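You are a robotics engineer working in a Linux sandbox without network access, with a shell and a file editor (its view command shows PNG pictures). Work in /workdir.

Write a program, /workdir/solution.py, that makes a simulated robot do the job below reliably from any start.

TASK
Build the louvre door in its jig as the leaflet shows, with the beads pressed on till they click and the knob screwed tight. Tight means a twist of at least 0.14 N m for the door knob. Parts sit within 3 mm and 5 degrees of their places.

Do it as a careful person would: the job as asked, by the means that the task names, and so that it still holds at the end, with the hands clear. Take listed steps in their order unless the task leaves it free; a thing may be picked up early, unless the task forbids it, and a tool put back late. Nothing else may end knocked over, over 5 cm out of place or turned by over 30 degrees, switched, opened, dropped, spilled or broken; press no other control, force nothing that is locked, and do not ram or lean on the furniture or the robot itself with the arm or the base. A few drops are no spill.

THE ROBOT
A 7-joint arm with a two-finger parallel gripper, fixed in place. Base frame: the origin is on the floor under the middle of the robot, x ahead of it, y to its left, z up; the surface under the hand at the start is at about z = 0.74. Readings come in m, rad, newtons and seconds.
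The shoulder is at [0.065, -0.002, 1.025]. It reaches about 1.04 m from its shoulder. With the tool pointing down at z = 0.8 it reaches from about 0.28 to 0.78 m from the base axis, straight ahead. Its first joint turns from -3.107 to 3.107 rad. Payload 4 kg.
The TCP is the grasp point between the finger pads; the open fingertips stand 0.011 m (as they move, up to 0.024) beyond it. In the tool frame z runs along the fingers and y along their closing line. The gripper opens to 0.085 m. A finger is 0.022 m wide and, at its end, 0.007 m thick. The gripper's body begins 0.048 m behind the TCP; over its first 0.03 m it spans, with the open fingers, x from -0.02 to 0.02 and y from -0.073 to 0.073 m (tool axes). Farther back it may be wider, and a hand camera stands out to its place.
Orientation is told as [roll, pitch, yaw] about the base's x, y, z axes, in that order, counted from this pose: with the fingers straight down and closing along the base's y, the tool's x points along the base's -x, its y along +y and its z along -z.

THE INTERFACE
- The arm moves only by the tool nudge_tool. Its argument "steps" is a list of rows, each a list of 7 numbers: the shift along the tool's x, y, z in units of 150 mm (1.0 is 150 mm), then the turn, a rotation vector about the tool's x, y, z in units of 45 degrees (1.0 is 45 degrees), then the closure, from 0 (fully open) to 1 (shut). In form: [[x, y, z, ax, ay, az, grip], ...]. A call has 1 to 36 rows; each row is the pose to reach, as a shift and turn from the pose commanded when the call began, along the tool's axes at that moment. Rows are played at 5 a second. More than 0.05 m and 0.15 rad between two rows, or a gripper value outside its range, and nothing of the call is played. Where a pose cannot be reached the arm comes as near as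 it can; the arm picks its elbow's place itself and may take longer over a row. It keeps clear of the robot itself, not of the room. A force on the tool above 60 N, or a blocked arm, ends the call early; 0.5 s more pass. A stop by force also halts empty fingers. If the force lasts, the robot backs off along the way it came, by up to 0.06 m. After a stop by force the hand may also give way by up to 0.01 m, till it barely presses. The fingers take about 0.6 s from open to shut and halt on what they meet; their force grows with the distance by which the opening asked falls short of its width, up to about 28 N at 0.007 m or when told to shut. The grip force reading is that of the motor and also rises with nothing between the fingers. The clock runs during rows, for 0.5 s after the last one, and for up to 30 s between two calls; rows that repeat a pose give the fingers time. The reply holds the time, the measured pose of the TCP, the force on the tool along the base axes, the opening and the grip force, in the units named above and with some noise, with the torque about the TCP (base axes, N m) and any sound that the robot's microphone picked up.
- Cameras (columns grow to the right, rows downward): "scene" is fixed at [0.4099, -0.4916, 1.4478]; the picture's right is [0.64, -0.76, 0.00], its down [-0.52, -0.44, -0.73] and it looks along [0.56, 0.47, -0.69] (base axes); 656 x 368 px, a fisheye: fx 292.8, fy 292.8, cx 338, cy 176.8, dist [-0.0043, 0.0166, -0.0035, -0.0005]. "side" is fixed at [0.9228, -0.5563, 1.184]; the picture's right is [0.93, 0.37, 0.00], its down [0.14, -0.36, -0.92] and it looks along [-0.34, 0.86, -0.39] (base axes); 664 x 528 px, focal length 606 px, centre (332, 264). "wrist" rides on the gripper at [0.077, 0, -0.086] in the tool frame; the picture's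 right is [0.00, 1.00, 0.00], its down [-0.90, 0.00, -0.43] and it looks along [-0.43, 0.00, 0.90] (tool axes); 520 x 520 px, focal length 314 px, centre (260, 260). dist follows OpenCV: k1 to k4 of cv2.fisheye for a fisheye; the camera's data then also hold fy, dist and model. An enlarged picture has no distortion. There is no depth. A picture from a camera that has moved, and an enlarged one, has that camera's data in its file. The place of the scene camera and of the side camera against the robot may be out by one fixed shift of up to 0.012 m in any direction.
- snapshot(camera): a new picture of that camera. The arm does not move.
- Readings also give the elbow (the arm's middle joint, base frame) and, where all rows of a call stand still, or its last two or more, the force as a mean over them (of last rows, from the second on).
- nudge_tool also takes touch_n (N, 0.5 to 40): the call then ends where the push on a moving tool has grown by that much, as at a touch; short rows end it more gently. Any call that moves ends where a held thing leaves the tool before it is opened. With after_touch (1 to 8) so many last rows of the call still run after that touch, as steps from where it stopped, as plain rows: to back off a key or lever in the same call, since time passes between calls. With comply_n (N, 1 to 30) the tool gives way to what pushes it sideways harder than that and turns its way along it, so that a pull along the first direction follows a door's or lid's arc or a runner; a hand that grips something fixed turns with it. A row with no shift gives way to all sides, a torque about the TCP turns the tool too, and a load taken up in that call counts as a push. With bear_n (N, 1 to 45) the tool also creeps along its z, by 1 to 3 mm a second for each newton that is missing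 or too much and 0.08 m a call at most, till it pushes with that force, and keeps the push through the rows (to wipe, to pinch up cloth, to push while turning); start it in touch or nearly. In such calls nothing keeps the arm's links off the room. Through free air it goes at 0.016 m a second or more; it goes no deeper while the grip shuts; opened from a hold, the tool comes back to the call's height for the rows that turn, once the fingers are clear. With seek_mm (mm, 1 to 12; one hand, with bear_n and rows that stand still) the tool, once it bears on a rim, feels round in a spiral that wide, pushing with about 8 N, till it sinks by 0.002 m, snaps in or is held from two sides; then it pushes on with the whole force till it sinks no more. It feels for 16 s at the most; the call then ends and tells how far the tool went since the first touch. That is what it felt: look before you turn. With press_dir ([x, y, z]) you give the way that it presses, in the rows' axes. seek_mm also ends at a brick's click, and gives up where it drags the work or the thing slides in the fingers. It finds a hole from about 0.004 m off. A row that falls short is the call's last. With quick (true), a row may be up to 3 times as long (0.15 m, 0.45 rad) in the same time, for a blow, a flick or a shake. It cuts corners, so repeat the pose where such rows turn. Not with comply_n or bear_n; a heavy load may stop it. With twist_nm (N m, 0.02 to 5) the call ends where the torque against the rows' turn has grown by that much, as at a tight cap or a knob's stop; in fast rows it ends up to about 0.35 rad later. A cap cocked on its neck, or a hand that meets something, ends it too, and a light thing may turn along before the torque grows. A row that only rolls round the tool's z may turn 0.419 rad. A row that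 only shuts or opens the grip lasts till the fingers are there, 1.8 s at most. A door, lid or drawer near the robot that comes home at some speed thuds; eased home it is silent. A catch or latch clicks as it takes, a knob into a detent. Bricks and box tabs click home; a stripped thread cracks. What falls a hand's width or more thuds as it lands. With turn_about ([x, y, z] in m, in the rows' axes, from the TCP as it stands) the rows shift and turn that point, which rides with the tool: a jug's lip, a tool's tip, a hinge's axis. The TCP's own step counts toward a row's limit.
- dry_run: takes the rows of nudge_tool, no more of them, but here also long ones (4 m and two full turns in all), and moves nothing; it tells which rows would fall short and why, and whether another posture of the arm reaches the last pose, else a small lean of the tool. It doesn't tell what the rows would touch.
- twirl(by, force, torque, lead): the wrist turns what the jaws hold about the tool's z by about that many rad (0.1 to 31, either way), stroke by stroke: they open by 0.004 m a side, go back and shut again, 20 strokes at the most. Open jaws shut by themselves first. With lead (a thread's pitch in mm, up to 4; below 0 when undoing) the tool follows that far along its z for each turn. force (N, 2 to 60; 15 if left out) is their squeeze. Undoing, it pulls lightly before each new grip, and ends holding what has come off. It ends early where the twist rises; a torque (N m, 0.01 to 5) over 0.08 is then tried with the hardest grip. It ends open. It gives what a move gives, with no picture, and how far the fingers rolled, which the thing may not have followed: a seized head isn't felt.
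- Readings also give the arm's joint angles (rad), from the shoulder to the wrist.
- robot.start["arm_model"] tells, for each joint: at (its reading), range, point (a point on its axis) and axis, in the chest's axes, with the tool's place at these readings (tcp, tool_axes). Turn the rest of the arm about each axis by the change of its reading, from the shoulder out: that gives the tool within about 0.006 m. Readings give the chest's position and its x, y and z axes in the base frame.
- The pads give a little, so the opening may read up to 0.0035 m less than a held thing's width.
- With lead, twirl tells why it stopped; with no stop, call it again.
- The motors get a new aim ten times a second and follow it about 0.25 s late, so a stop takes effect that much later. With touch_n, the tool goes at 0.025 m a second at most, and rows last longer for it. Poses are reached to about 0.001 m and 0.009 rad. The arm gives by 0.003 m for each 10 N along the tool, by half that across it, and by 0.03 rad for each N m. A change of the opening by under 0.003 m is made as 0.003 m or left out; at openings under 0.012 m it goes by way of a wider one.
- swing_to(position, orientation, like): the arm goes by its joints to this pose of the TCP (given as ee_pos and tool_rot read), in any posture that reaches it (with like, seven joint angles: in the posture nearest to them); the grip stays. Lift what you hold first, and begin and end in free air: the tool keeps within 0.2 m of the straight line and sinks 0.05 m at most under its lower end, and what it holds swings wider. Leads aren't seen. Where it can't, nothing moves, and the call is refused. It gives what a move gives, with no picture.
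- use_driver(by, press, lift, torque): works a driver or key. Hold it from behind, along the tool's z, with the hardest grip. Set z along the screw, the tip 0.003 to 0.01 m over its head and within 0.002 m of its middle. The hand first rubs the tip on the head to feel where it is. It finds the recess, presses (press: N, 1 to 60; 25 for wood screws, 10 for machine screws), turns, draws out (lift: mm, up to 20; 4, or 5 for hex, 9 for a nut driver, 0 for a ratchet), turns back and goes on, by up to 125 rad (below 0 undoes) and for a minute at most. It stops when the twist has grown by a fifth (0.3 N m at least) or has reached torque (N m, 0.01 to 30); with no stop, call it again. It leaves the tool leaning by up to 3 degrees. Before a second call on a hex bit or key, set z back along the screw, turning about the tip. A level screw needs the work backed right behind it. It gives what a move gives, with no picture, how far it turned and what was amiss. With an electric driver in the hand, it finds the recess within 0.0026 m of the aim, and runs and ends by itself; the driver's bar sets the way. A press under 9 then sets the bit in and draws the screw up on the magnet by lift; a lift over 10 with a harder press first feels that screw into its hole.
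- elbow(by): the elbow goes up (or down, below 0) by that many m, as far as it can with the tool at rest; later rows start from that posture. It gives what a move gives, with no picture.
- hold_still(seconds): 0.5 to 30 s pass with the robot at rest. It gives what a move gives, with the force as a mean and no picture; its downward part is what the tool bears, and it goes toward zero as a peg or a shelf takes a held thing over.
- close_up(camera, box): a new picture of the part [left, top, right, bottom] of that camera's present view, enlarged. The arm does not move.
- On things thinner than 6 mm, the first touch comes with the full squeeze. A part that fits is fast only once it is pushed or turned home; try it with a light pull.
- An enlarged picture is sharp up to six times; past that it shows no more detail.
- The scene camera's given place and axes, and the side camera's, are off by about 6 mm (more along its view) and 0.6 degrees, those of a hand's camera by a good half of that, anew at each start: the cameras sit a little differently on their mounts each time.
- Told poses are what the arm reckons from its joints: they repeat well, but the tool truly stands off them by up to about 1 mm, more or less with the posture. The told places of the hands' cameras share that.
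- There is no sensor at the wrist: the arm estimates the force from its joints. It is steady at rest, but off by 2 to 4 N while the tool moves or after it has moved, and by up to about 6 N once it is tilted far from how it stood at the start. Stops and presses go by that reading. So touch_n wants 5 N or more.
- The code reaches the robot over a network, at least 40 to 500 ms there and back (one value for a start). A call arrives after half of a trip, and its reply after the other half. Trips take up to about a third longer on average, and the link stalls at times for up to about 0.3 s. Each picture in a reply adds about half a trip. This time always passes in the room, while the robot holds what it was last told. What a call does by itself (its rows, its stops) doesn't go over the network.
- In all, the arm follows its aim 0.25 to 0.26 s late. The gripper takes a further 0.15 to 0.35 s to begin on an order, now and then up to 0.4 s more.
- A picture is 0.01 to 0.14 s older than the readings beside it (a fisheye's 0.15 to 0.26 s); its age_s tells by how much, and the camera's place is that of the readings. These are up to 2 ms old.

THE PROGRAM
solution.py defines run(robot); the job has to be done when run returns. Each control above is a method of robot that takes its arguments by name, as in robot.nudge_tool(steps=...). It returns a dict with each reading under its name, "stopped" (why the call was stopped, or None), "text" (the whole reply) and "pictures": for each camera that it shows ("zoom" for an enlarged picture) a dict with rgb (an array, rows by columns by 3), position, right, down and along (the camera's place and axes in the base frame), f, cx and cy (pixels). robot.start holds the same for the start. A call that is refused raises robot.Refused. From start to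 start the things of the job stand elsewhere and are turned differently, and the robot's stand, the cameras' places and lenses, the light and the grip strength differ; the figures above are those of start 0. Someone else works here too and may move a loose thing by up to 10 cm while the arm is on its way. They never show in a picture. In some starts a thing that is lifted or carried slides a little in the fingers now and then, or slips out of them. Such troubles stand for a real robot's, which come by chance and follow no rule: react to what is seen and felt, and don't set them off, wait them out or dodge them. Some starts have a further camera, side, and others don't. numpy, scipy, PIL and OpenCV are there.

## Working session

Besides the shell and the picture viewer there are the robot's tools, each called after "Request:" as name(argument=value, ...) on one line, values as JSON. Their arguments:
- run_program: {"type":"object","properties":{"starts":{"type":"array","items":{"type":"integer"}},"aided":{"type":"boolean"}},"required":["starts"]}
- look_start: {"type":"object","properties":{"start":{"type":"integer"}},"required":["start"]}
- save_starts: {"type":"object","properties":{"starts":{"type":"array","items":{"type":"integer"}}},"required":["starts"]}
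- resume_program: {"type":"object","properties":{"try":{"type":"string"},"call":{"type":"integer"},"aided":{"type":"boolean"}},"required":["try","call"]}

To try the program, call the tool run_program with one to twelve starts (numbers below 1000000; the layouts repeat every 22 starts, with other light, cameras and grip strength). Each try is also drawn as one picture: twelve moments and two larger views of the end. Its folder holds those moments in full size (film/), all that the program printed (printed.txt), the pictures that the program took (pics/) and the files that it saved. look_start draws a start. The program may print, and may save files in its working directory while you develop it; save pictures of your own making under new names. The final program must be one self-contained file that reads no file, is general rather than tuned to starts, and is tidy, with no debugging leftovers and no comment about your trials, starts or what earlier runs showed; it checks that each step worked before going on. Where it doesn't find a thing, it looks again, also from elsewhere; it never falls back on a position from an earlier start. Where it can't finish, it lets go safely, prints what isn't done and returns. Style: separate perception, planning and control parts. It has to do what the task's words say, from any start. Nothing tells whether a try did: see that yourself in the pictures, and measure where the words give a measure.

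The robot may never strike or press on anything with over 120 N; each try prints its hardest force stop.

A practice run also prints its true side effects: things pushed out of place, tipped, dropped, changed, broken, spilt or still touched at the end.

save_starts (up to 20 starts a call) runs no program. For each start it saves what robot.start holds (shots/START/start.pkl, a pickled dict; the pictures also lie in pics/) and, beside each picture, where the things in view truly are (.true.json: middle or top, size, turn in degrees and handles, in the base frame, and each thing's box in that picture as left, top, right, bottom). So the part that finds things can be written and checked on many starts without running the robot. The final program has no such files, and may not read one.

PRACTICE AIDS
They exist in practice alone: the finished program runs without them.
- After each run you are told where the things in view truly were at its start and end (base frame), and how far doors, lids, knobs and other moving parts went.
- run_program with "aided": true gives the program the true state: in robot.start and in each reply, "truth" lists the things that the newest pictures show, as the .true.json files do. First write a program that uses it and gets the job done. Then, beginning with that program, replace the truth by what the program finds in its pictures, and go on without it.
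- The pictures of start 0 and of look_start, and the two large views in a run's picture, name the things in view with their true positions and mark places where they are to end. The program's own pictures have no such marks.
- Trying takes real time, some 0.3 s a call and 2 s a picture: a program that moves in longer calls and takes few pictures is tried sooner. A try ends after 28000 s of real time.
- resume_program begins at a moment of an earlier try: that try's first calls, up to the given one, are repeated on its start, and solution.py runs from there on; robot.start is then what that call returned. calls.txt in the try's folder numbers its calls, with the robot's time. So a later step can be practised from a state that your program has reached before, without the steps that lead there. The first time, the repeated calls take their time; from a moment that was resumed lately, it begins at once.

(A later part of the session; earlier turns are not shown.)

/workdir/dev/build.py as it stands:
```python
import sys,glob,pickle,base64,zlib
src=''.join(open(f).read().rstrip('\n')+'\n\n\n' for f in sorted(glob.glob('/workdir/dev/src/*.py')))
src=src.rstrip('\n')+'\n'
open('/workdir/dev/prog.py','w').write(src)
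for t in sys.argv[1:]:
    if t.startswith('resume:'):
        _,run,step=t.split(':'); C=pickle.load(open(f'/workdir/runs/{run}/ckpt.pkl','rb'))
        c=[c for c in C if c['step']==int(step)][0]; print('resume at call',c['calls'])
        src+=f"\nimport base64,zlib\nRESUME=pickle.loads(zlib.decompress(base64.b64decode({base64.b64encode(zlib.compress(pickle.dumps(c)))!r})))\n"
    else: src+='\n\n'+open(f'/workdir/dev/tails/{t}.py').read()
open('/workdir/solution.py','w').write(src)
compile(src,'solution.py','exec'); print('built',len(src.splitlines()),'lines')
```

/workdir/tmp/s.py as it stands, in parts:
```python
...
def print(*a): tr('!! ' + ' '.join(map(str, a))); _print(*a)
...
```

View /workdir/tmp/a.png

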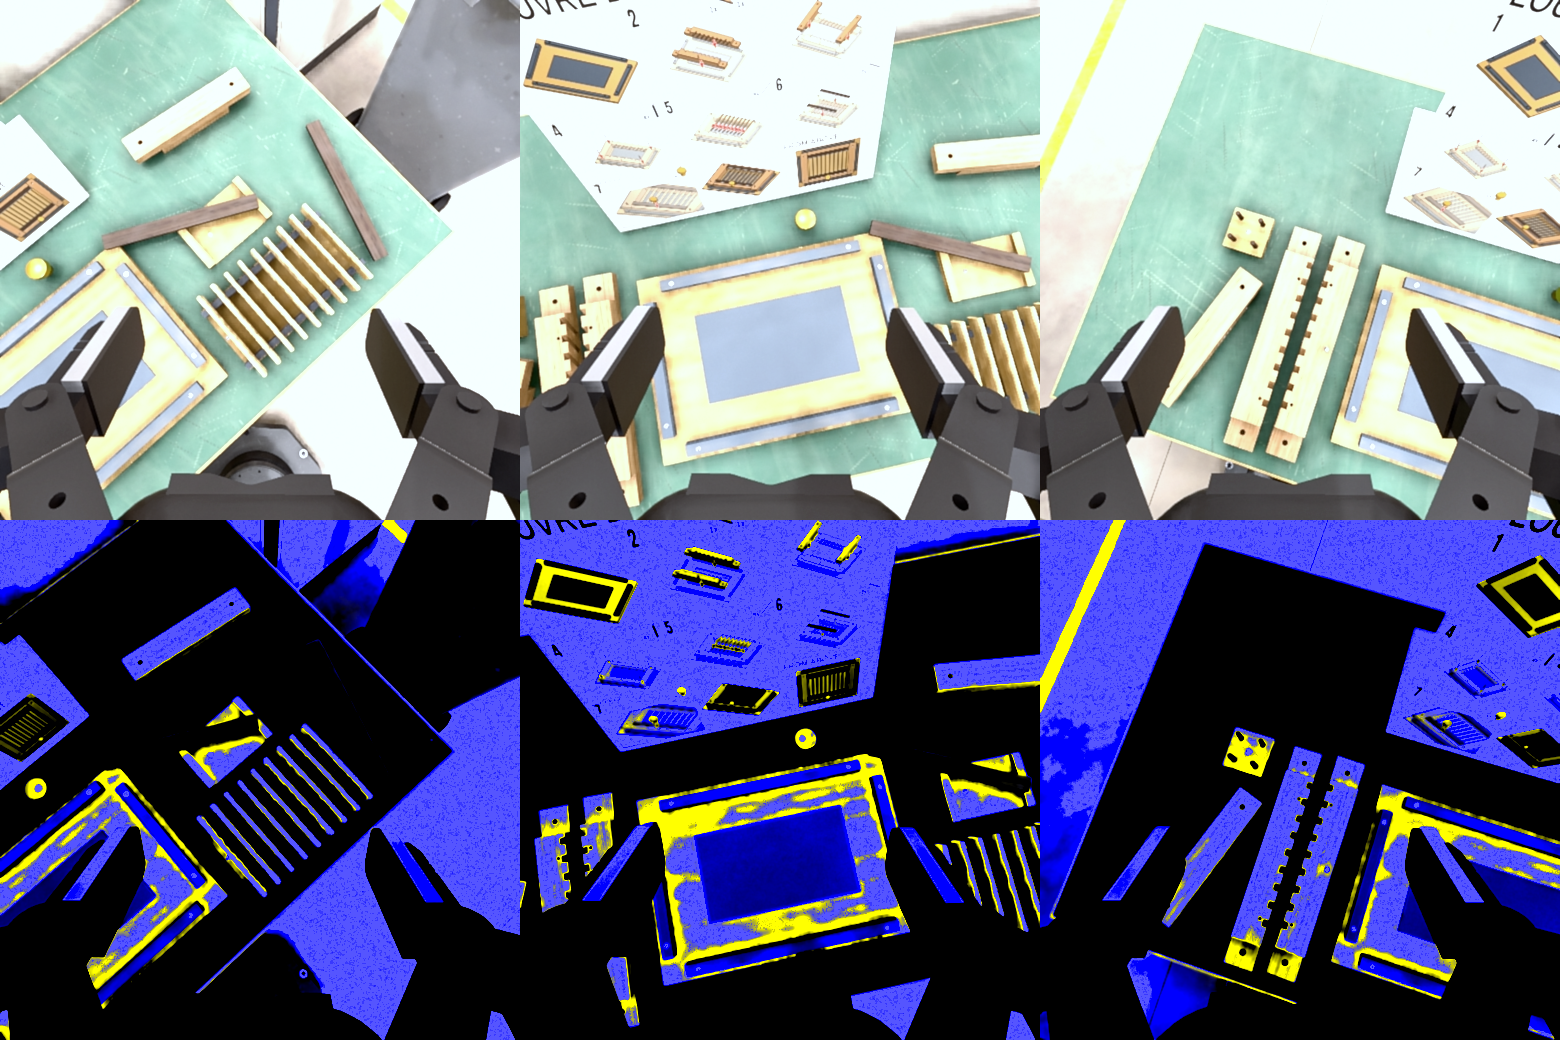

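```bash
cd /workdir; cat > tmp/d2.py <<'EOF'
import glob,cv2,numpy as np
rows=[]
for d in sorted(glob.glob('/workdir/shots/*')):
    f=glob.glob(d+'/pics/*wrist.png')
    if not f: continue
    im=cv2.imread(f[0])[...,::-1].reshape(-1,3)
    out=[]
    for c in range(3):
        h=np.bincount(im[:,c],minlength=256); hs=h[225:]; k=225+hs.argmax(); out+= [k, round(100*h[max(k-2,0):k+3].sum()/len(im),1)]
    rows.append((d.split('/')[-1],out,np.percentile(im,99.9,axis=0)))
rows.sort(key=lambda r:-r[1][1]-r[1][3])
print(len(rows))
for r in rows[:25]: print(r[0],[int(x) if i%2==0 else float(x) for i,x in enumerate(r[1])],r[2])
EOF
python3 tmp/d2.py
```

```text
128
18 [255, 36.5, 255, 29.9, 255, 14.3] [255. 255. 255.]
3652 [255, 15.8, 255, 5.6, 255, 1.6] [255. 255. 255.]
1019 [255, 18.3, 255, 2.5, 255, 0.7] [255. 255. 255.]
1015 [255, 14.8, 242, 3.3, 230, 2.9] [255. 248. 241.]
2244 [255, 16.4, 255, 1.6, 225, 1.9] [255. 255. 253.]
23 [255, 13.5, 255, 2.4, 255, 0.3] [255. 255. 255.]
13 [255, 12.3, 226, 2.8, 227, 0.8] [255. 255. 255.]
1003 [255, 12.5, 225, 2.3, 242, 1.3] [255. 252. 249.]
2618 [234, 6.0, 225, 6.1, 255, 0.0] [255.    245.    217.601]
3278 [245, 8.6, 225, 3.4, 225, 0.0] [255. 241. 220.]
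3564 [231, 10.2, 225, 1.3, 225, 0.0] [251. 241. 223.]
6 [237, 6.2, 225, 5.0, 225, 0.5] [255. 248. 244.]
3740 [233, 9.7, 225, 0.2, 225, 0.0] [241. 231. 213.]
3630 [255, 2.8, 229, 7.0, 255, 0.0] [255. 249. 217.]
2816 [255, 7.7, 225, 1.6, 229, 0.8] [255. 254. 241.]
1000 [255, 5.1, 226, 4.1, 225, 0.3] [255. 254. 229.]
1007 [255, 8.7, 255, 0.5, 227, 1.1] [255. 255. 255.]
3520 [231, 8.1, 225, 1.1, 230, 0.0] [239. 230. 215.]
2750 [226, 4.5, 226, 4.5, 225, 0.2] [255. 242. 224.]
2266 [255, 8.0, 255, 0.9, 241, 0.5] [255. 255. 244.]
3762 [255, 6.8, 255, 2.0, 255, 1.6] [255. 255. 255.]
3608 [255, 7.3, 225, 1.1, 225, 0.4] [255. 251. 227.]
3476 [255, 7.0, 226, 0.6, 255, 0.0] [255. 253. 222.]
3696 [255, 5.3, 225, 1.8, 255, 0.0] [255. 238. 198.]
1008 [229, 6.0, 225, 1.0, 225, 0.0] [255. 232. 209.]
```

```bash
cd /workdir; python3 dev/build.py; wc -l solution.py; tail -5 solution.py; grep -n 'open(\|pickle\|truth\|imwrite' solution.py; python3 -m pyflakes solution.py 2>&1 | head; cp solution.py tmp/solution_final1.py; sed -n 1,60p solution.py
```

```text
built 2172 lines
2172 solution.py
        return ending


def run(robot):
    Builder(robot).build()
python3.13: No module named pyflakes
"""Builds the louvre door in its jig: stiles, rails, pegs, slats, beads and knob.

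Lengths are in millimetres, angles in degrees, forces in newtons and poses are 4 x 4 matrices.
Each part has its x along its length and its z up, and is gripped across its y.
The jig's x runs to the robot's right, its y away from the robot, and z = 0 is the top of its board.

Sections: geometry, the kit and the hand, perception, planning, control, and the job that joins them.
"""
import collections
import functools
import itertools
import re

import cv2
import numpy as np
from scipy.ndimage import gaussian_filter1d
from scipy.optimize import least_squares
from scipy.spatial import ConvexHull, cKDTree
from scipy.spatial.transform import Rotation

TABLE_Z = 740.0


class Setback(Exception):
    """A step has not worked out."""


class Dropped(Setback):
    """The part has left the hand, at about this position."""

    def __init__(self, name, position):
        super().__init__(f'the {name} has slipped out of the fingers')
        self.position = position


# ======================================================================================
# Geometry
# ======================================================================================

def frame(position=(0, 0, 0), axes=np.eye(3)):
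    pose = np.eye(4)
    pose[:3, :3], pose[:3, 3] = axes, position
    return pose


def shift(x=0.0, y=0.0, z=0.0):
    return frame((x, y, z))


def turn(x=0.0, y=0.0, z=0.0):
    """The rotation with this rotation vector."""
    return frame(axes=Rotation.from_rotvec([x, y, z], degrees=True).as_matrix())


def offset(six):
    return shift(*six[:3]) @ turn(*six[3:])


def difference(start, end):
    """The six numbers for which start @ offset(six) is end."""
```

Request:
run_program(starts=[212,213,214,215,216,217,218,219,220,221,222,223])

```text
start 212: the program ran to its end; ended at 1259 s after 484 calls; force stops 0; side effects: none; picture: runs/047_start212/film.png
truly, at the start (base frame, m): knob stile middle [0.481, 0.206, 0.761], turned -1.0 degrees; plain stile middle [0.483, 0.275, 0.755], turned -2.0 degrees; door rail middle [0.786, -0.309, 0.755], turned -10.0 degrees; door rail middle [0.77, 0.446, 0.755], turned -79.0 degrees; walnut peg middle [0.587, 0.378, 0.767], turned 180.0 degrees; walnut peg middle [0.587, 0.342, 0.767], turned 180.0 degrees; walnut peg middle [0.623, 0.378, 0.767], turned 180.0 degrees; walnut peg middle [0.623, 0.342, 0.767], turned 180.0 degrees; louvre slat middle [0.39, -0.291, 0.77], turned -90.0 degrees; louvre slat middle [0.39, -0.317, 0.77], turned -90.0 degrees; louvre slat middle [0.39, -0.343, 0.77], turned -90.0 degrees; louvre slat middle [0.39, -0.369, 0.77], turned -90.0 degrees; louvre slat middle [0.39, -0.395, 0.77], turned -90.0 degrees; louvre slat middle [0.39, -0.421, 0.77], turned -90.0 degrees; louvre slat middle [0.39, -0.447, 0.77], turned -90.0 degrees; louvre slat middle [0.39, -0.473, 0.77], turned -90.0 degrees
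truly, at the end (base frame, m): knob stile middle [0.397, -0.05, 0.773], turned -90.0 degrees; plain stile middle [0.573, -0.05, 0.767], turned -90.0 degrees; door rail middle [0.485, 0.097, 0.767], turned -90.0 degrees; door rail middle [0.485, -0.197, 0.767], turned -90.0 degrees; walnut peg middle [0.397, -0.197, 0.773], turned 91.0 degrees; walnut peg middle [0.397, 0.097, 0.773], turned 135.0 degrees; walnut peg middle [0.573, -0.197, 0.773], turned 135.0 degrees; walnut peg middle [0.573, 0.097, 0.773], turned 135.0 degrees; louvre slat middle [0.485, 0.057, 0.768], turned -90.0 degrees; louvre slat middle [0.486, 0.031, 0.768], turned -90.0 degrees; louvre slat middle [0.485, 0.005, 0.768], turned -90.0 degrees; louvre slat middle [0.485, -0.021, 0.768], turned -90.0 degrees; louvre slat middle [0.485, -0.047, 0.768], turned -90.0 degrees; louvre slat middle [0.485, -0.073, 0.768], turned -90.0 degrees; louvre slat middle [0.485, -0.099, 0.768], turned -90.0 degrees; louvre slat middle [0.485, -0.125, 0.768], turned -90.0 degrees
first stile: something is in the way at the knob stile
The door is built.

start 213: the program ran to its end; ended at 1226 s after 456 calls; force stops 0; side effects: none; picture: runs/047_start213/film.png
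truly, at the start (base frame, m): knob stile middle [0.467, 0.088, 0.761], turned -2.0 degrees; plain stile middle [0.604, 0.169, 0.755], turned -4.0 degrees; door rail middle [0.743, -0.522, 0.755], turned -141.0 degrees; door rail middle [0.4, 0.33, 0.755], turned 173.0 degrees; walnut peg middle [0.587, 0.278, 0.767], turned 180.0 degrees; walnut peg middle [0.587, 0.242, 0.767], turned 180.0 degrees; walnut peg middle [0.623, 0.278, 0.767], turned 180.0 degrees; walnut peg middle [0.623, 0.242, 0.767], turned 180.0 degrees; louvre slat middle [0.39, -0.391, 0.77], turned -90.0 degrees; louvre slat middle [0.39, -0.417, 0.77], turned -90.0 degrees; louvre slat middle [0.39, -0.443, 0.77], turned -90.0 degrees; louvre slat middle [0.39, -0.469, 0.77], turned -90.0 degrees; louvre slat middle [0.39, -0.495, 0.77], turned -90.0 degrees; louvre slat middle [0.39, -0.521, 0.77], turned -90.0 degrees; louvre slat middle [0.39, -0.547, 0.77], turned -90.0 degrees; louvre slat middle [0.39, -0.573, 0.77], turned -90.0 degrees
truly, at the end (base frame, m): knob stile middle [0.397, -0.15, 0.773], turned -90.0 degrees; plain stile middle [0.573, -0.15, 0.767], turned -90.0 degrees; door rail middle [0.485, -0.297, 0.767], turned -90.0 degrees; door rail middle [0.485, -0.003, 0.767], turned 90.0 degrees; walnut peg middle [0.397, -0.297, 0.773], turned 90.0 degrees; walnut peg middle [0.397, -0.003, 0.773], turned 135.0 degrees; walnut peg middle [0.573, -0.297, 0.773], turned 76.0 degrees; walnut peg middle [0.573, -0.003, 0.773], turned 135.0 degrees; louvre slat middle [0.486, -0.043, 0.768], turned -90.0 degrees; louvre slat middle [0.485, -0.069, 0.768], turned -90.0 degrees; louvre slat middle [0.485, -0.095, 0.768], turned -90.0 degrees; louvre slat middle [0.485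, -0.121, 0.768], turned -90.0 degrees; louvre slat middle [0.485, -0.147, 0.768], turned -90.0 degrees; louvre slat middle [0.485, -0.173, 0.768], turned -90.0 degrees; louvre slat middle [0.485, -0.199, 0.768], turned -90.0 degrees; louvre slat middle [0.485, -0.225, 0.768], turned -90.0 degrees
first stile: the knob stile is no longer where it was
The door is built.

start 214: the program ran to its end; ended at 1194 s after 470 calls; force stops 0; side effects: none; picture: runs/047_start214/film.png
truly, at the start (base frame, m): knob stile middle [0.345, 0.391, 0.761], turned 45.0 degrees; plain stile middle [0.304, 0.475, 0.755], turned 46.0 degrees; door rail middle [0.989, 0.197, 0.755], turned 145.0 degrees; door rail middle [0.105, 0.522, 0.755], turned 82.0 degrees; walnut peg middle [0.289, 0.612, 0.767], turned -135.0 degrees; walnut peg middle [0.315, 0.586, 0.767], turned -135.0 degrees; walnut peg middle [0.315, 0.637, 0.767], turned -135.0 degrees; walnut peg middle [0.34, 0.612, 0.767], turned -135.0 degrees; louvre slat middle [0.623, -0.001, 0.77], turned -45.0 degrees; louvre slat middle [0.641, -0.019, 0.77], turned -45.0 degrees; louvre slat middle [0.66, -0.037, 0.77], turned -45.0 degrees; louvre slat middle [0.678, -0.056, 0.77], turned -45.0 degrees; louvre slat middle [0.697, -0.074, 0.77], turned -45.0 degrees; louvre slat middle [0.715, -0.093, 0.77], turned -45.0 degrees; louvre slat middle [0.733, -0.111, 0.77], turned -45.0 degrees; louvre slat middle [0.752, -0.129, 0.77], turned -45.0 degrees
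truly, at the end (base frame, m): knob stile middle [0.457, 0.175, 0.773], turned -45.0 degrees; plain stile middle [0.582, 0.299, 0.767], turned -45.0 degrees; door rail middle [0.624, 0.133, 0.767], turned 135.0 degrees; door rail middle [0.415, 0.341, 0.767], turned -45.0 degrees; walnut peg middle [0.478, 0.403, 0.773], turned 177.0 degrees; walnut peg middle [0.354, 0.279, 0.773], turned -120.0 degrees; walnut peg middle [0.686, 0.195, 0.773], turned 135.0 degrees; walnut peg middle [0.562, 0.071, 0.773], turned -180.0 degrees; louvre slat middle [0.444, 0.312, 0.768], turned -45.0 degrees; louvre slat middle [0.462, 0.294, 0.768], turned -45.0 degrees; louvre slat middle [0.481, 0.275, 0.768], turned -45.0 degrees; louvre slat middle [0.499, 0.257, 0.768], turned -45.0 degrees; louvre slat middle [0.518, 0.239, 0.768], turned -45.0 degrees; louvre slat middle [0.536, 0.22, 0.768], turned -45.0 degrees; louvre slat middle [0.555, 0.202, 0.768], turned -45.0 degrees; louvre slat middle [0.573, 0.183, 0.768], turned -45.0 degrees
The door is built.

start 215: the program ran to its end; ended at 1208 s after 470 calls; force stops 0; side effects: none; picture: runs/047_start215/film.png
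truly, at the start (base frame, m): knob stile middle [0.346, 0.496, 0.761], turned 42.0 degrees; plain stile middle [0.329, 0.596, 0.755], turned 46.0 degrees; door rail middle [0.915, 0.229, 0.755], turned 32.0 degrees; door rail middle [0.128, 0.608, 0.755], turned -104.0 degrees; walnut peg middle [0.289, 0.682, 0.767], turned -135.0 degrees; walnut peg middle [0.315, 0.657, 0.767], turned -135.0 degrees; walnut peg middle [0.315, 0.708, 0.767], turned -135.0 degrees; walnut peg middle [0.34, 0.682, 0.767], turned -135.0 degrees; louvre slat middle [0.623, 0.07, 0.77], turned -45.0 degrees; louvre slat middle [0.641, 0.052, 0.77], turned -45.0 degrees; louvre slat middle [0.66, 0.033, 0.77], turned -45.0 degrees; louvre slat middle [0.678, 0.015, 0.77], turned -45.0 degrees; louvre slat middle [0.697, -0.003, 0.77], turned -45.0 degrees; louvre slat middle [0.715, -0.022, 0.77], turned -45.0 degrees; louvre slat middle [0.733, -0.04, 0.77], turned -45.0 degrees; louvre slat middle [0.752, -0.059, 0.77], turned -45.0 degrees
truly, at the end (base frame, m): knob stile middle [0.457, 0.245, 0.773], turned -45.0 degrees; plain stile middle [0.582, 0.37, 0.767], turned -45.0 degrees; door rail middle [0.415, 0.411, 0.767], turned -45.0 degrees; door rail middle [0.623, 0.203, 0.767], turned 135.0 degrees; walnut peg middle [0.477, 0.474, 0.773], turned -180.0 degrees; walnut peg middle [0.353, 0.349, 0.773], turned -180.0 degrees; walnut peg middle [0.686, 0.266, 0.773], turned -180.0 degrees; walnut peg middle [0.561, 0.141, 0.773], turned 143.0 degrees; louvre slat middle [0.444, 0.383, 0.768], turned -45.0 degrees; louvre slat middle [0.463, 0.365, 0.768], turned -45.0 degrees; louvre slat middle [0.481, 0.347, 0.768], turned -45.0 degrees; louvre slat middle [0.5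, 0.328, 0.768], turned -45.0 degrees; louvre slat middle [0.518, 0.309, 0.768], turned -45.0 degrees; louvre slat middle [0.536, 0.291, 0.768], turned -45.0 degrees; louvre slat middle [0.555, 0.273, 0.768], turned -45.0 degrees; louvre slat middle [0.573, 0.254, 0.768], turned -45.0 degrees
left rail: the rail is no longer where it was
The door is built.

start 216: the program ran to its end; ended at 483 s after 113 calls; force stops 0; side effects: none; picture: runs/047_start216/film.png
truly, at the start (base frame, m): knob stile middle [0.332, 0.48, 0.761], turned 44.0 degrees; plain stile middle [0.281, 0.523, 0.755], turned 45.0 degrees; door rail middle [0.967, 0.168, 0.755], turned 39.0 degrees; door rail middle [0.192, 0.568, 0.755], turned -64.0 degrees; walnut peg middle [0.289, 0.682, 0.767], turned -135.0 degrees; walnut peg middle [0.315, 0.657, 0.767], turned -135.0 degrees; walnut peg middle [0.315, 0.708, 0.767], turned -135.0 degrees; walnut peg middle [0.34, 0.682, 0.767], turned -135.0 degrees; louvre slat middle [0.623, 0.07, 0.77], turned -45.0 degrees; louvre slat middle [0.641, 0.052, 0.77], turned -45.0 degrees; louvre slat middle [0.66, 0.033, 0.77], turned -45.0 degrees; louvre slat middle [0.678, 0.015, 0.77], turned -45.0 degrees; louvre slat middle [0.697, -0.003, 0.77], turned -45.0 degrees; louvre slat middle [0.715, -0.022, 0.77], turned -45.0 degrees; louvre slat middle [0.733, -0.04, 0.77], turned -45.0 degrees; louvre slat middle [0.752, -0.059, 0.77], turned -45.0 degrees
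truly, at the end (base frame, m): knob stile middle [0.457, 0.245, 0.773], turned -45.0 degrees; plain stile middle [0.582, 0.37, 0.767], turned -45.0 degrees; door rail middle [1.056, 0.197, 0.755], turned 37.0 degrees; door rail middle [0.416, 0.412, 0.767], turned -45.0 degrees; walnut peg middle [0.289, 0.682, 0.767], turned -135.0 degrees; walnut peg middle [0.315, 0.657, 0.767], turned -135.0 degrees; walnut peg middle [0.315, 0.708, 0.767], turned -135.0 degrees; walnut peg middle [0.34, 0.682, 0.767], turned -135.0 degrees; louvre slat middle [0.623, 0.07, 0.77], turned -45.0 degrees; louvre slat middle [0.641, 0.052, 0.77], turned -45.0 degrees; louvre slat middle [0.66, 0.033, 0.77], turned -45.0 degrees; louvre slat middle [0.678, 0.015, 0.77], turned -45.0 degrees; louvre slat middle [0.697, -0.003, 0.77], turned -45.0 degrees; louvre slat middle [0.715, -0.022, 0.77], turned -45.0 degrees; louvre slat middle [0.733, -0.04, 0.77], turned -45.0 degrees; louvre slat middle [0.752, -0.059, 0.77], turned -45.0 degrees
right rail: the rail is no longer where it was
right rail: no way to take the rail
right rail: no way to take the rail
right rail: no way to take the rail
right rail: no way to take the rail
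right rail: no way to take the rail
right rail: no way to take the rail
right rail: no way to take the rail
right rail: no way to take the rail
Not done: right rail, peg 1, peg 2, peg 3, peg 4, slat 1, slat 2, slat 3, slat 4, slat 5, slat 6, slat 7, slat 8, slat 9, far bead, near bead, knob, tightening the knob

start 217: the program ran to its end; ended at 1557 s after 578 calls; force stops 0; side effects: none; picture: runs/047_start217/film.png
truly, at the start (base frame, m): knob stile middle [0.516, 0.365, 0.761], turned 16.0 degrees; plain stile middle [0.58, 0.154, 0.755], turned 10.0 degrees; door rail middle [0.678, -0.495, 0.755], turned 154.0 degrees; door rail middle [0.43, 0.252, 0.755], turned -90.0 degrees; walnut peg middle [0.587, 0.278, 0.767], turned 180.0 degrees; walnut peg middle [0.587, 0.242, 0.767], turned 180.0 degrees; walnut peg middle [0.623, 0.278, 0.767], turned 180.0 degrees; walnut peg middle [0.623, 0.242, 0.767], turned 180.0 degrees; louvre slat middle [0.39, -0.391, 0.77], turned -90.0 degrees; louvre slat middle [0.39, -0.417, 0.77], turned -90.0 degrees; louvre slat middle [0.39, -0.443, 0.77], turned -90.0 degrees; louvre slat middle [0.39, -0.469, 0.77], turned -90.0 degrees; louvre slat middle [0.39, -0.495, 0.77], turned -90.0 degrees; louvre slat middle [0.39, -0.521, 0.77], turned -90.0 degrees; louvre slat middle [0.39, -0.547, 0.77], turned -90.0 degrees; louvre slat middle [0.39, -0.573, 0.77], turned -90.0 degrees
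truly, at the end (base frame, m): knob stile middle [0.397, -0.15, 0.773], turned -90.0 degrees; plain stile middle [0.573, -0.15, 0.767], turned -90.0 degrees; door rail middle [0.485, -0.298, 0.767], turned 90.0 degrees; door rail middle [0.485, -0.003, 0.767], turned -90.0 degrees; walnut peg middle [0.397, -0.297, 0.773], turned 89.0 degrees; walnut peg middle [0.397, -0.003, 0.773], turned 75.0 degrees; walnut peg middle [0.573, -0.297, 0.773], turned 89.0 degrees; walnut peg middle [0.573, -0.003, 0.773], turned 135.0 degrees; louvre slat middle [0.485, -0.044, 0.768], turned -90.0 degrees; louvre slat middle [0.485, -0.07, 0.768], turned -90.0 degrees; louvre slat middle [0.485, -0.096, 0.768], turned -90.0 degrees; louvre slat middle [0.485, -0.122, 0.768], turned -90.0 degrees; louvre slat middle [0.485, -0.148, 0.768], turned -90.0 degrees; louvre slat middle [0.485, -0.174, 0.768], turned -90.0 degrees; louvre slat middle [0.484, -0.2, 0.768], turned -90.0 degrees; louvre slat middle [0.485, -0.226, 0.768], turned -90.0 degrees
right rail: the rail has slipped out of the fingers
peg 1: the peg has slipped out of the fingers
slat 9: the slat has slipped out of the fingers
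The door is built.

start 218: the program ran to its end; ended at 1183 s after 467 calls; force stops 0; side effects: none; picture: runs/047_start218/film.png
truly, at the start (base frame, m): knob stile middle [0.491, 0.047, 0.761], turned 3.0 degrees; plain stile middle [0.478, 0.127, 0.755], turned 0.0 degrees; door rail middle [0.708, -0.521, 0.755], turned -49.0 degrees; door rail middle [0.504, 0.3, 0.755], turned 99.0 degrees; walnut peg middle [0.587, 0.228, 0.767], turned 180.0 degrees; walnut peg middle [0.587, 0.192, 0.767], turned 180.0 degrees; walnut peg middle [0.623, 0.228, 0.767], turned 180.0 degrees; walnut peg middle [0.623, 0.192, 0.767], turned 180.0 degrees; louvre slat middle [0.39, -0.441, 0.77], turned -90.0 degrees; louvre slat middle [0.39, -0.467, 0.77], turned -90.0 degrees; louvre slat middle [0.39, -0.493, 0.77], turned -90.0 degrees; louvre slat middle [0.39, -0.519, 0.77], turned -90.0 degrees; louvre slat middle [0.39, -0.545, 0.77], turned -90.0 degrees; louvre slat middle [0.39, -0.571, 0.77], turned -90.0 degrees; louvre slat middle [0.39, -0.597, 0.77], turned -90.0 degrees; louvre slat middle [0.39, -0.623, 0.77], turned -90.0 degrees
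truly, at the end (base frame, m): knob stile middle [0.397, -0.2, 0.773], turned -90.0 degrees; plain stile middle [0.573, -0.2, 0.767], turned -90.0 degrees; door rail middle [0.485, -0.347, 0.767], turned -90.0 degrees; door rail middle [0.485, -0.053, 0.767], turned 90.0 degrees; walnut peg middle [0.573, -0.053, 0.773], turned 135.0 degrees; walnut peg middle [0.397, -0.053, 0.773], turned -180.0 degrees; walnut peg middle [0.573, -0.347, 0.773], turned 134.0 degrees; walnut peg middle [0.397, -0.347, 0.773], turned 135.0 degrees; louvre slat middle [0.485, -0.093, 0.768], turned -90.0 degrees; louvre slat middle [0.485, -0.119, 0.768], turned -90.0 degrees; louvre slat middle [0.485, -0.145, 0.768], turned -90.0 degrees; louvre slat middle [0.485, -0.171, 0.768], turned -90.0 degrees; louvre slat middle [0.485, -0.197, 0.768], turned -90.0 degrees; louvre slat middle [0.485, -0.223, 0.768], turned -90.0 degrees; louvre slat middle [0.485, -0.249, 0.768], turned -90.0 degrees; louvre slat middle [0.485, -0.275, 0.768], turned -90.0 degrees
The door is built.

start 219: the program ran to its end; ended at 1206 s after 478 calls; force stops 0; side effects: none; picture: runs/047_start219/film.png
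truly, at the start (base frame, m): knob stile middle [0.491, 0.089, 0.761], turned 0.0 degrees; plain stile middle [0.52, 0.171, 0.755], turned -4.0 degrees; door rail middle [0.641, -0.479, 0.755], turned 178.0 degrees; door rail middle [0.428, 0.322, 0.755], turned 104.0 degrees; walnut peg middle [0.587, 0.278, 0.767], turned 180.0 degrees; walnut peg middle [0.587, 0.242, 0.767], turned 180.0 degrees; walnut peg middle [0.623, 0.278, 0.767], turned 180.0 degrees; walnut peg middle [0.623, 0.242, 0.767], turned 180.0 degrees; louvre slat middle [0.39, -0.391, 0.77], turned -90.0 degrees; louvre slat middle [0.39, -0.417, 0.77], turned -90.0 degrees; louvre slat middle [0.39, -0.443, 0.77], turned -90.0 degrees; louvre slat middle [0.39, -0.469, 0.77], turned -90.0 degrees; louvre slat middle [0.39, -0.495, 0.77], turned -90.0 degrees; louvre slat middle [0.39, -0.521, 0.77], turned -90.0 degrees; louvre slat middle [0.39, -0.547, 0.77], turned -90.0 degrees; louvre slat middle [0.39, -0.573, 0.77], turned -90.0 degrees
truly, at the end (base frame, m): knob stile middle [0.397, -0.15, 0.773], turned -90.0 degrees; plain stile middle [0.573, -0.15, 0.767], turned -90.0 degrees; door rail middle [0.485, -0.297, 0.767], turned -90.0 degrees; door rail middle [0.485, -0.003, 0.767], turned 90.0 degrees; walnut peg middle [0.397, -0.297, 0.773], turned 87.0 degrees; walnut peg middle [0.397, -0.003, 0.773], turned 135.0 degrees; walnut peg middle [0.573, -0.297, 0.773], turned 90.0 degrees; walnut peg middle [0.573, -0.003, 0.773], turned 135.0 degrees; louvre slat middle [0.485, -0.043, 0.768], turned -90.0 degrees; louvre slat middle [0.485, -0.069, 0.768], turned -90.0 degrees; louvre slat middle [0.485, -0.095, 0.768], turned -90.0 degrees; louvre slat middle [0.485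, -0.121, 0.768], turned -90.0 degrees; louvre slat middle [0.485, -0.147, 0.768], turned -90.0 degrees; louvre slat middle [0.485, -0.173, 0.768], turned -90.0 degrees; louvre slat middle [0.485, -0.199, 0.768], turned -90.0 degrees; louvre slat middle [0.485, -0.225, 0.768], turned -90.0 degrees
The door is built.

start 220: the program ran to its end; ended at 4613 s after 1747 calls; force stops 0; side effects: none; picture: runs/047_start220/film.png
truly, at the start (base frame, m): knob stile middle [0.353, 0.497, 0.761], turned 46.0 degrees; plain stile middle [0.311, 0.555, 0.755], turned 42.0 degrees; door rail middle [0.985, 0.163, 0.755], turned 101.0 degrees; door rail middle [0.16, 0.702, 0.755], turned -37.0 degrees; walnut peg middle [0.289, 0.682, 0.767], turned -135.0 degrees; walnut peg middle [0.315, 0.657, 0.767], turned -135.0 degrees; walnut peg middle [0.315, 0.708, 0.767], turned -135.0 degrees; walnut peg middle [0.34, 0.682, 0.767], turned -135.0 degrees; louvre slat middle [0.623, 0.07, 0.77], turned -45.0 degrees; louvre slat middle [0.641, 0.052, 0.77], turned -45.0 degrees; louvre slat middle [0.66, 0.033, 0.77], turned -45.0 degrees; louvre slat middle [0.678, 0.015, 0.77], turned -45.0 degrees; louvre slat middle [0.697, -0.004, 0.77], turned -45.0 degrees; louvre slat middle [0.715, -0.022, 0.77], turned -45.0 degrees; louvre slat middle [0.733, -0.04, 0.77], turned -45.0 degrees; louvre slat middle [0.752, -0.059, 0.77], turned -45.0 degrees
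truly, at the end (base frame, m): knob stile middle [0.457, 0.246, 0.773], turned -45.0 degrees; plain stile middle [0.582, 0.37, 0.767], turned -45.0 degrees; door rail middle [0.624, 0.204, 0.767], turned 135.0 degrees; door rail middle [0.416, 0.412, 0.767], turned -45.0 degrees; walnut peg middle [0.478, 0.474, 0.773], turned -180.0 degrees; walnut peg middle [0.354, 0.349, 0.773], turned 180.0 degrees; walnut peg middle [0.686, 0.266, 0.773], turned 180.0 degrees; walnut peg middle [0.562, 0.142, 0.773], turned 135.0 degrees; louvre slat middle [0.444, 0.383, 0.768], turned -45.0 degrees; louvre slat middle [0.463, 0.365, 0.768], turned -45.0 degrees; louvre slat middle [0.481, 0.346, 0.768], turned -45.0 degrees; louvre slat middle [0.5, 0.328, 0.768], turned -45.0 degrees; louvre slat middle [0.518, 0.31, 0.768], turned -45.0 degrees; louvre slat middle [0.536, 0.291, 0.768], turned -45.0 degrees; louvre slat middle [0.555, 0.273, 0.768], turned -45.0 degrees; louvre slat middle [0.573, 0.255, 0.768], turned -45.0 degrees
right rail: the rail has slipped out of the fingers
near bead: the bead has slipped out of the fingers
near bead: no way to take the bead
near bead: the bead has slipped out of the fingers
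near bead: no way to take the bead
near bead: no way to take the bead
near bead: no way to take the bead
near bead: no way to take the bead
near bead: no way to take the bead
near bead: no way to take the bead
Not done: near bead, knob, tightening the knob

start 221: the program ran to its end; ended at 1148 s after 470 calls; force stops 0; side effects: none; picture: runs/047_start221/film.png
truly, at the start (base frame, m): knob stile middle [0.487, 0.099, 0.761], turned -4.0 degrees; plain stile middle [0.508, 0.179, 0.755], turned -2.0 degrees; door rail middle [0.664, -0.518, 0.755], turned -173.0 degrees; door rail middle [0.521, 0.35, 0.755], turned -84.0 degrees; walnut peg middle [0.587, 0.278, 0.767], turned 180.0 degrees; walnut peg middle [0.587, 0.242, 0.767], turned 180.0 degrees; walnut peg middle [0.623, 0.278, 0.767], turned 180.0 degrees; walnut peg middle [0.623, 0.242, 0.767], turned 180.0 degrees; louvre slat middle [0.39, -0.391, 0.77], turned -90.0 degrees; louvre slat middle [0.39, -0.417, 0.77], turned -90.0 degrees; louvre slat middle [0.39, -0.443, 0.77], turned -90.0 degrees; louvre slat middle [0.39, -0.469, 0.77], turned -90.0 degrees; louvre slat middle [0.39, -0.495, 0.77], turned -90.0 degrees; louvre slat middle [0.39, -0.521, 0.77], turned -90.0 degrees; louvre slat middle [0.39, -0.547, 0.77], turned -90.0 degrees; louvre slat middle [0.39, -0.573, 0.77], turned -90.0 degrees
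truly, at the end (base frame, m): knob stile middle [0.397, -0.15, 0.773], turned -90.0 degrees; plain stile middle [0.573, -0.15, 0.767], turned -90.0 degrees; door rail middle [0.485, -0.003, 0.767], turned -90.0 degrees; door rail middle [0.484, -0.297, 0.767], turned -90.0 degrees; walnut peg middle [0.397, -0.297, 0.773], turned 89.0 degrees; walnut peg middle [0.397, -0.003, 0.773], turned 135.0 degrees; walnut peg middle [0.573, -0.297, 0.773], turned 90.0 degrees; walnut peg middle [0.573, -0.003, 0.773], turned 135.0 degrees; louvre slat middle [0.486, -0.044, 0.768], turned -90.0 degrees; louvre slat middle [0.485, -0.07, 0.768], turned -90.0 degrees; louvre slat middle [0.485, -0.096, 0.768], turned -90.0 degrees; louvre slat middle [0.485, -0.122, 0.768], turned -90.0 degrees; louvre slat middle [0.485, -0.148, 0.768], turned -90.0 degrees; louvre slat middle [0.485, -0.174, 0.768], turned -90.0 degrees; louvre slat middle [0.485, -0.2, 0.768], turned -90.0 degrees; louvre slat middle [0.485, -0.226, 0.768], turned -90.0 degrees
left rail: the rail is no longer where it was
The door is built.

start 222: the program ran to its end; ended at 1190 s after 487 calls; force stops 0; side effects: none; picture: runs/047_start222/film.png
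truly, at the start (base frame, m): knob stile middle [0.306, 0.456, 0.761], turned 45.0 degrees; plain stile middle [0.252, 0.5, 0.755], turned 45.0 degrees; door rail middle [0.951, 0.197, 0.755], turned -106.0 degrees; door rail middle [0.136, 0.599, 0.755], turned 28.0 degrees; walnut peg middle [0.254, 0.647, 0.767], turned -135.0 degrees; walnut peg middle [0.279, 0.622, 0.767], turned -135.0 degrees; walnut peg middle [0.279, 0.672, 0.767], turned -135.0 degrees; walnut peg middle [0.305, 0.647, 0.767], turned -135.0 degrees; louvre slat middle [0.588, 0.035, 0.77], turned -45.0 degrees; louvre slat middle [0.606, 0.016, 0.77], turned -45.0 degrees; louvre slat middle [0.624, -0.002, 0.77], turned -45.0 degrees; louvre slat middle [0.643, -0.021, 0.77], turned -45.0 degrees; louvre slat middle [0.661, -0.039, 0.77], turned -45.0 degrees; louvre slat middle [0.68, -0.057, 0.77], turned -45.0 degrees; louvre slat middle [0.698, -0.076, 0.77], turned -45.0 degrees; louvre slat middle [0.716, -0.094, 0.77], turned -45.0 degrees
truly, at the end (base frame, m): knob stile middle [0.422, 0.21, 0.773], turned -45.0 degrees; plain stile middle [0.547, 0.335, 0.767], turned -45.0 degrees; door rail middle [0.588, 0.168, 0.767], turned -45.0 degrees; door rail middle [0.38, 0.376, 0.767], turned -45.0 degrees; walnut peg middle [0.442, 0.438, 0.773], turned -180.0 degrees; walnut peg middle [0.318, 0.314, 0.773], turned -180.0 degrees; walnut peg middle [0.65, 0.231, 0.773], turned 133.0 degrees; walnut peg middle [0.526, 0.106, 0.773], turned 133.0 degrees; louvre slat middle [0.409, 0.348, 0.768], turned -45.0 degrees; louvre slat middle [0.427, 0.329, 0.768], turned -45.0 degrees; louvre slat middle [0.446, 0.311, 0.768], turned -45.0 degrees; louvre slat middle [0.464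, 0.292, 0.768], turned -45.0 degrees; louvre slat middle [0.482, 0.274, 0.768], turned -45.0 degrees; louvre slat middle [0.501, 0.256, 0.768], turned -45.0 degrees; louvre slat middle [0.519, 0.237, 0.768], turned -45.0 degrees; louvre slat middle [0.538, 0.219, 0.768], turned -45.0 degrees
The door is built.

start 223: the program ran to its end; ended at 1214 s after 470 calls; force stops 0; side effects: none; picture: runs/047_start223/film.png
truly, at the start (base frame, m): knob stile middle [0.527, 0.098, 0.761], turned -4.0 degrees; plain stile middle [0.532, 0.179, 0.755], turned -1.0 degrees; door rail middle [0.74, -0.48, 0.755], turned 172.0 degrees; door rail middle [0.43, 0.336, 0.755], turned 47.0 degrees; walnut peg middle [0.587, 0.278, 0.767], turned 180.0 degrees; walnut peg middle [0.587, 0.242, 0.767], turned 180.0 degrees; walnut peg middle [0.623, 0.278, 0.767], turned 180.0 degrees; walnut peg middle [0.623, 0.242, 0.767], turned 180.0 degrees; louvre slat middle [0.39, -0.391, 0.77], turned -90.0 degrees; louvre slat middle [0.39, -0.417, 0.77], turned -90.0 degrees; louvre slat middle [0.39, -0.443, 0.77], turned -90.0 degrees; louvre slat middle [0.39, -0.469, 0.77], turned -90.0 degrees; louvre slat middle [0.39, -0.495, 0.77], turned -90.0 degrees; louvre slat middle [0.39, -0.521, 0.77], turned -90.0 degrees; louvre slat middle [0.39, -0.547, 0.77], turned -90.0 degrees; louvre slat middle [0.39, -0.573, 0.77], turned -90.0 degrees
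truly, at the end (base frame, m): knob stile middle [0.397, -0.15, 0.773], turned -90.0 degrees; plain stile middle [0.573, -0.15, 0.767], turned -90.0 degrees; door rail middle [0.485, -0.297, 0.767], turned 90.0 degrees; door rail middle [0.485, -0.003, 0.767], turned 90.0 degrees; walnut peg middle [0.397, -0.297, 0.773], turned 91.0 degrees; walnut peg middle [0.397, -0.003, 0.773], turned 135.0 degrees; walnut peg middle [0.573, -0.297, 0.773], turned 90.0 degrees; walnut peg middle [0.573, -0.003, 0.773], turned 135.0 degrees; louvre slat middle [0.485, -0.043, 0.768], turned -90.0 degrees; louvre slat middle [0.485, -0.069, 0.768], turned -90.0 degrees; louvre slat middle [0.485, -0.095, 0.768], turned -90.0 degrees; louvre slat middle [0.485, -0.121, 0.768], turned -90.0 degrees; louvre slat middle [0.485, -0.147, 0.768], turned -90.0 degrees; louvre slat middle [0.485, -0.173, 0.768], turned -90.0 degrees; louvre slat middle [0.485, -0.199, 0.768], turned -90.0 degrees; louvre slat middle [0.485, -0.225, 0.768], turned -90.0 degrees
The door is built.
```

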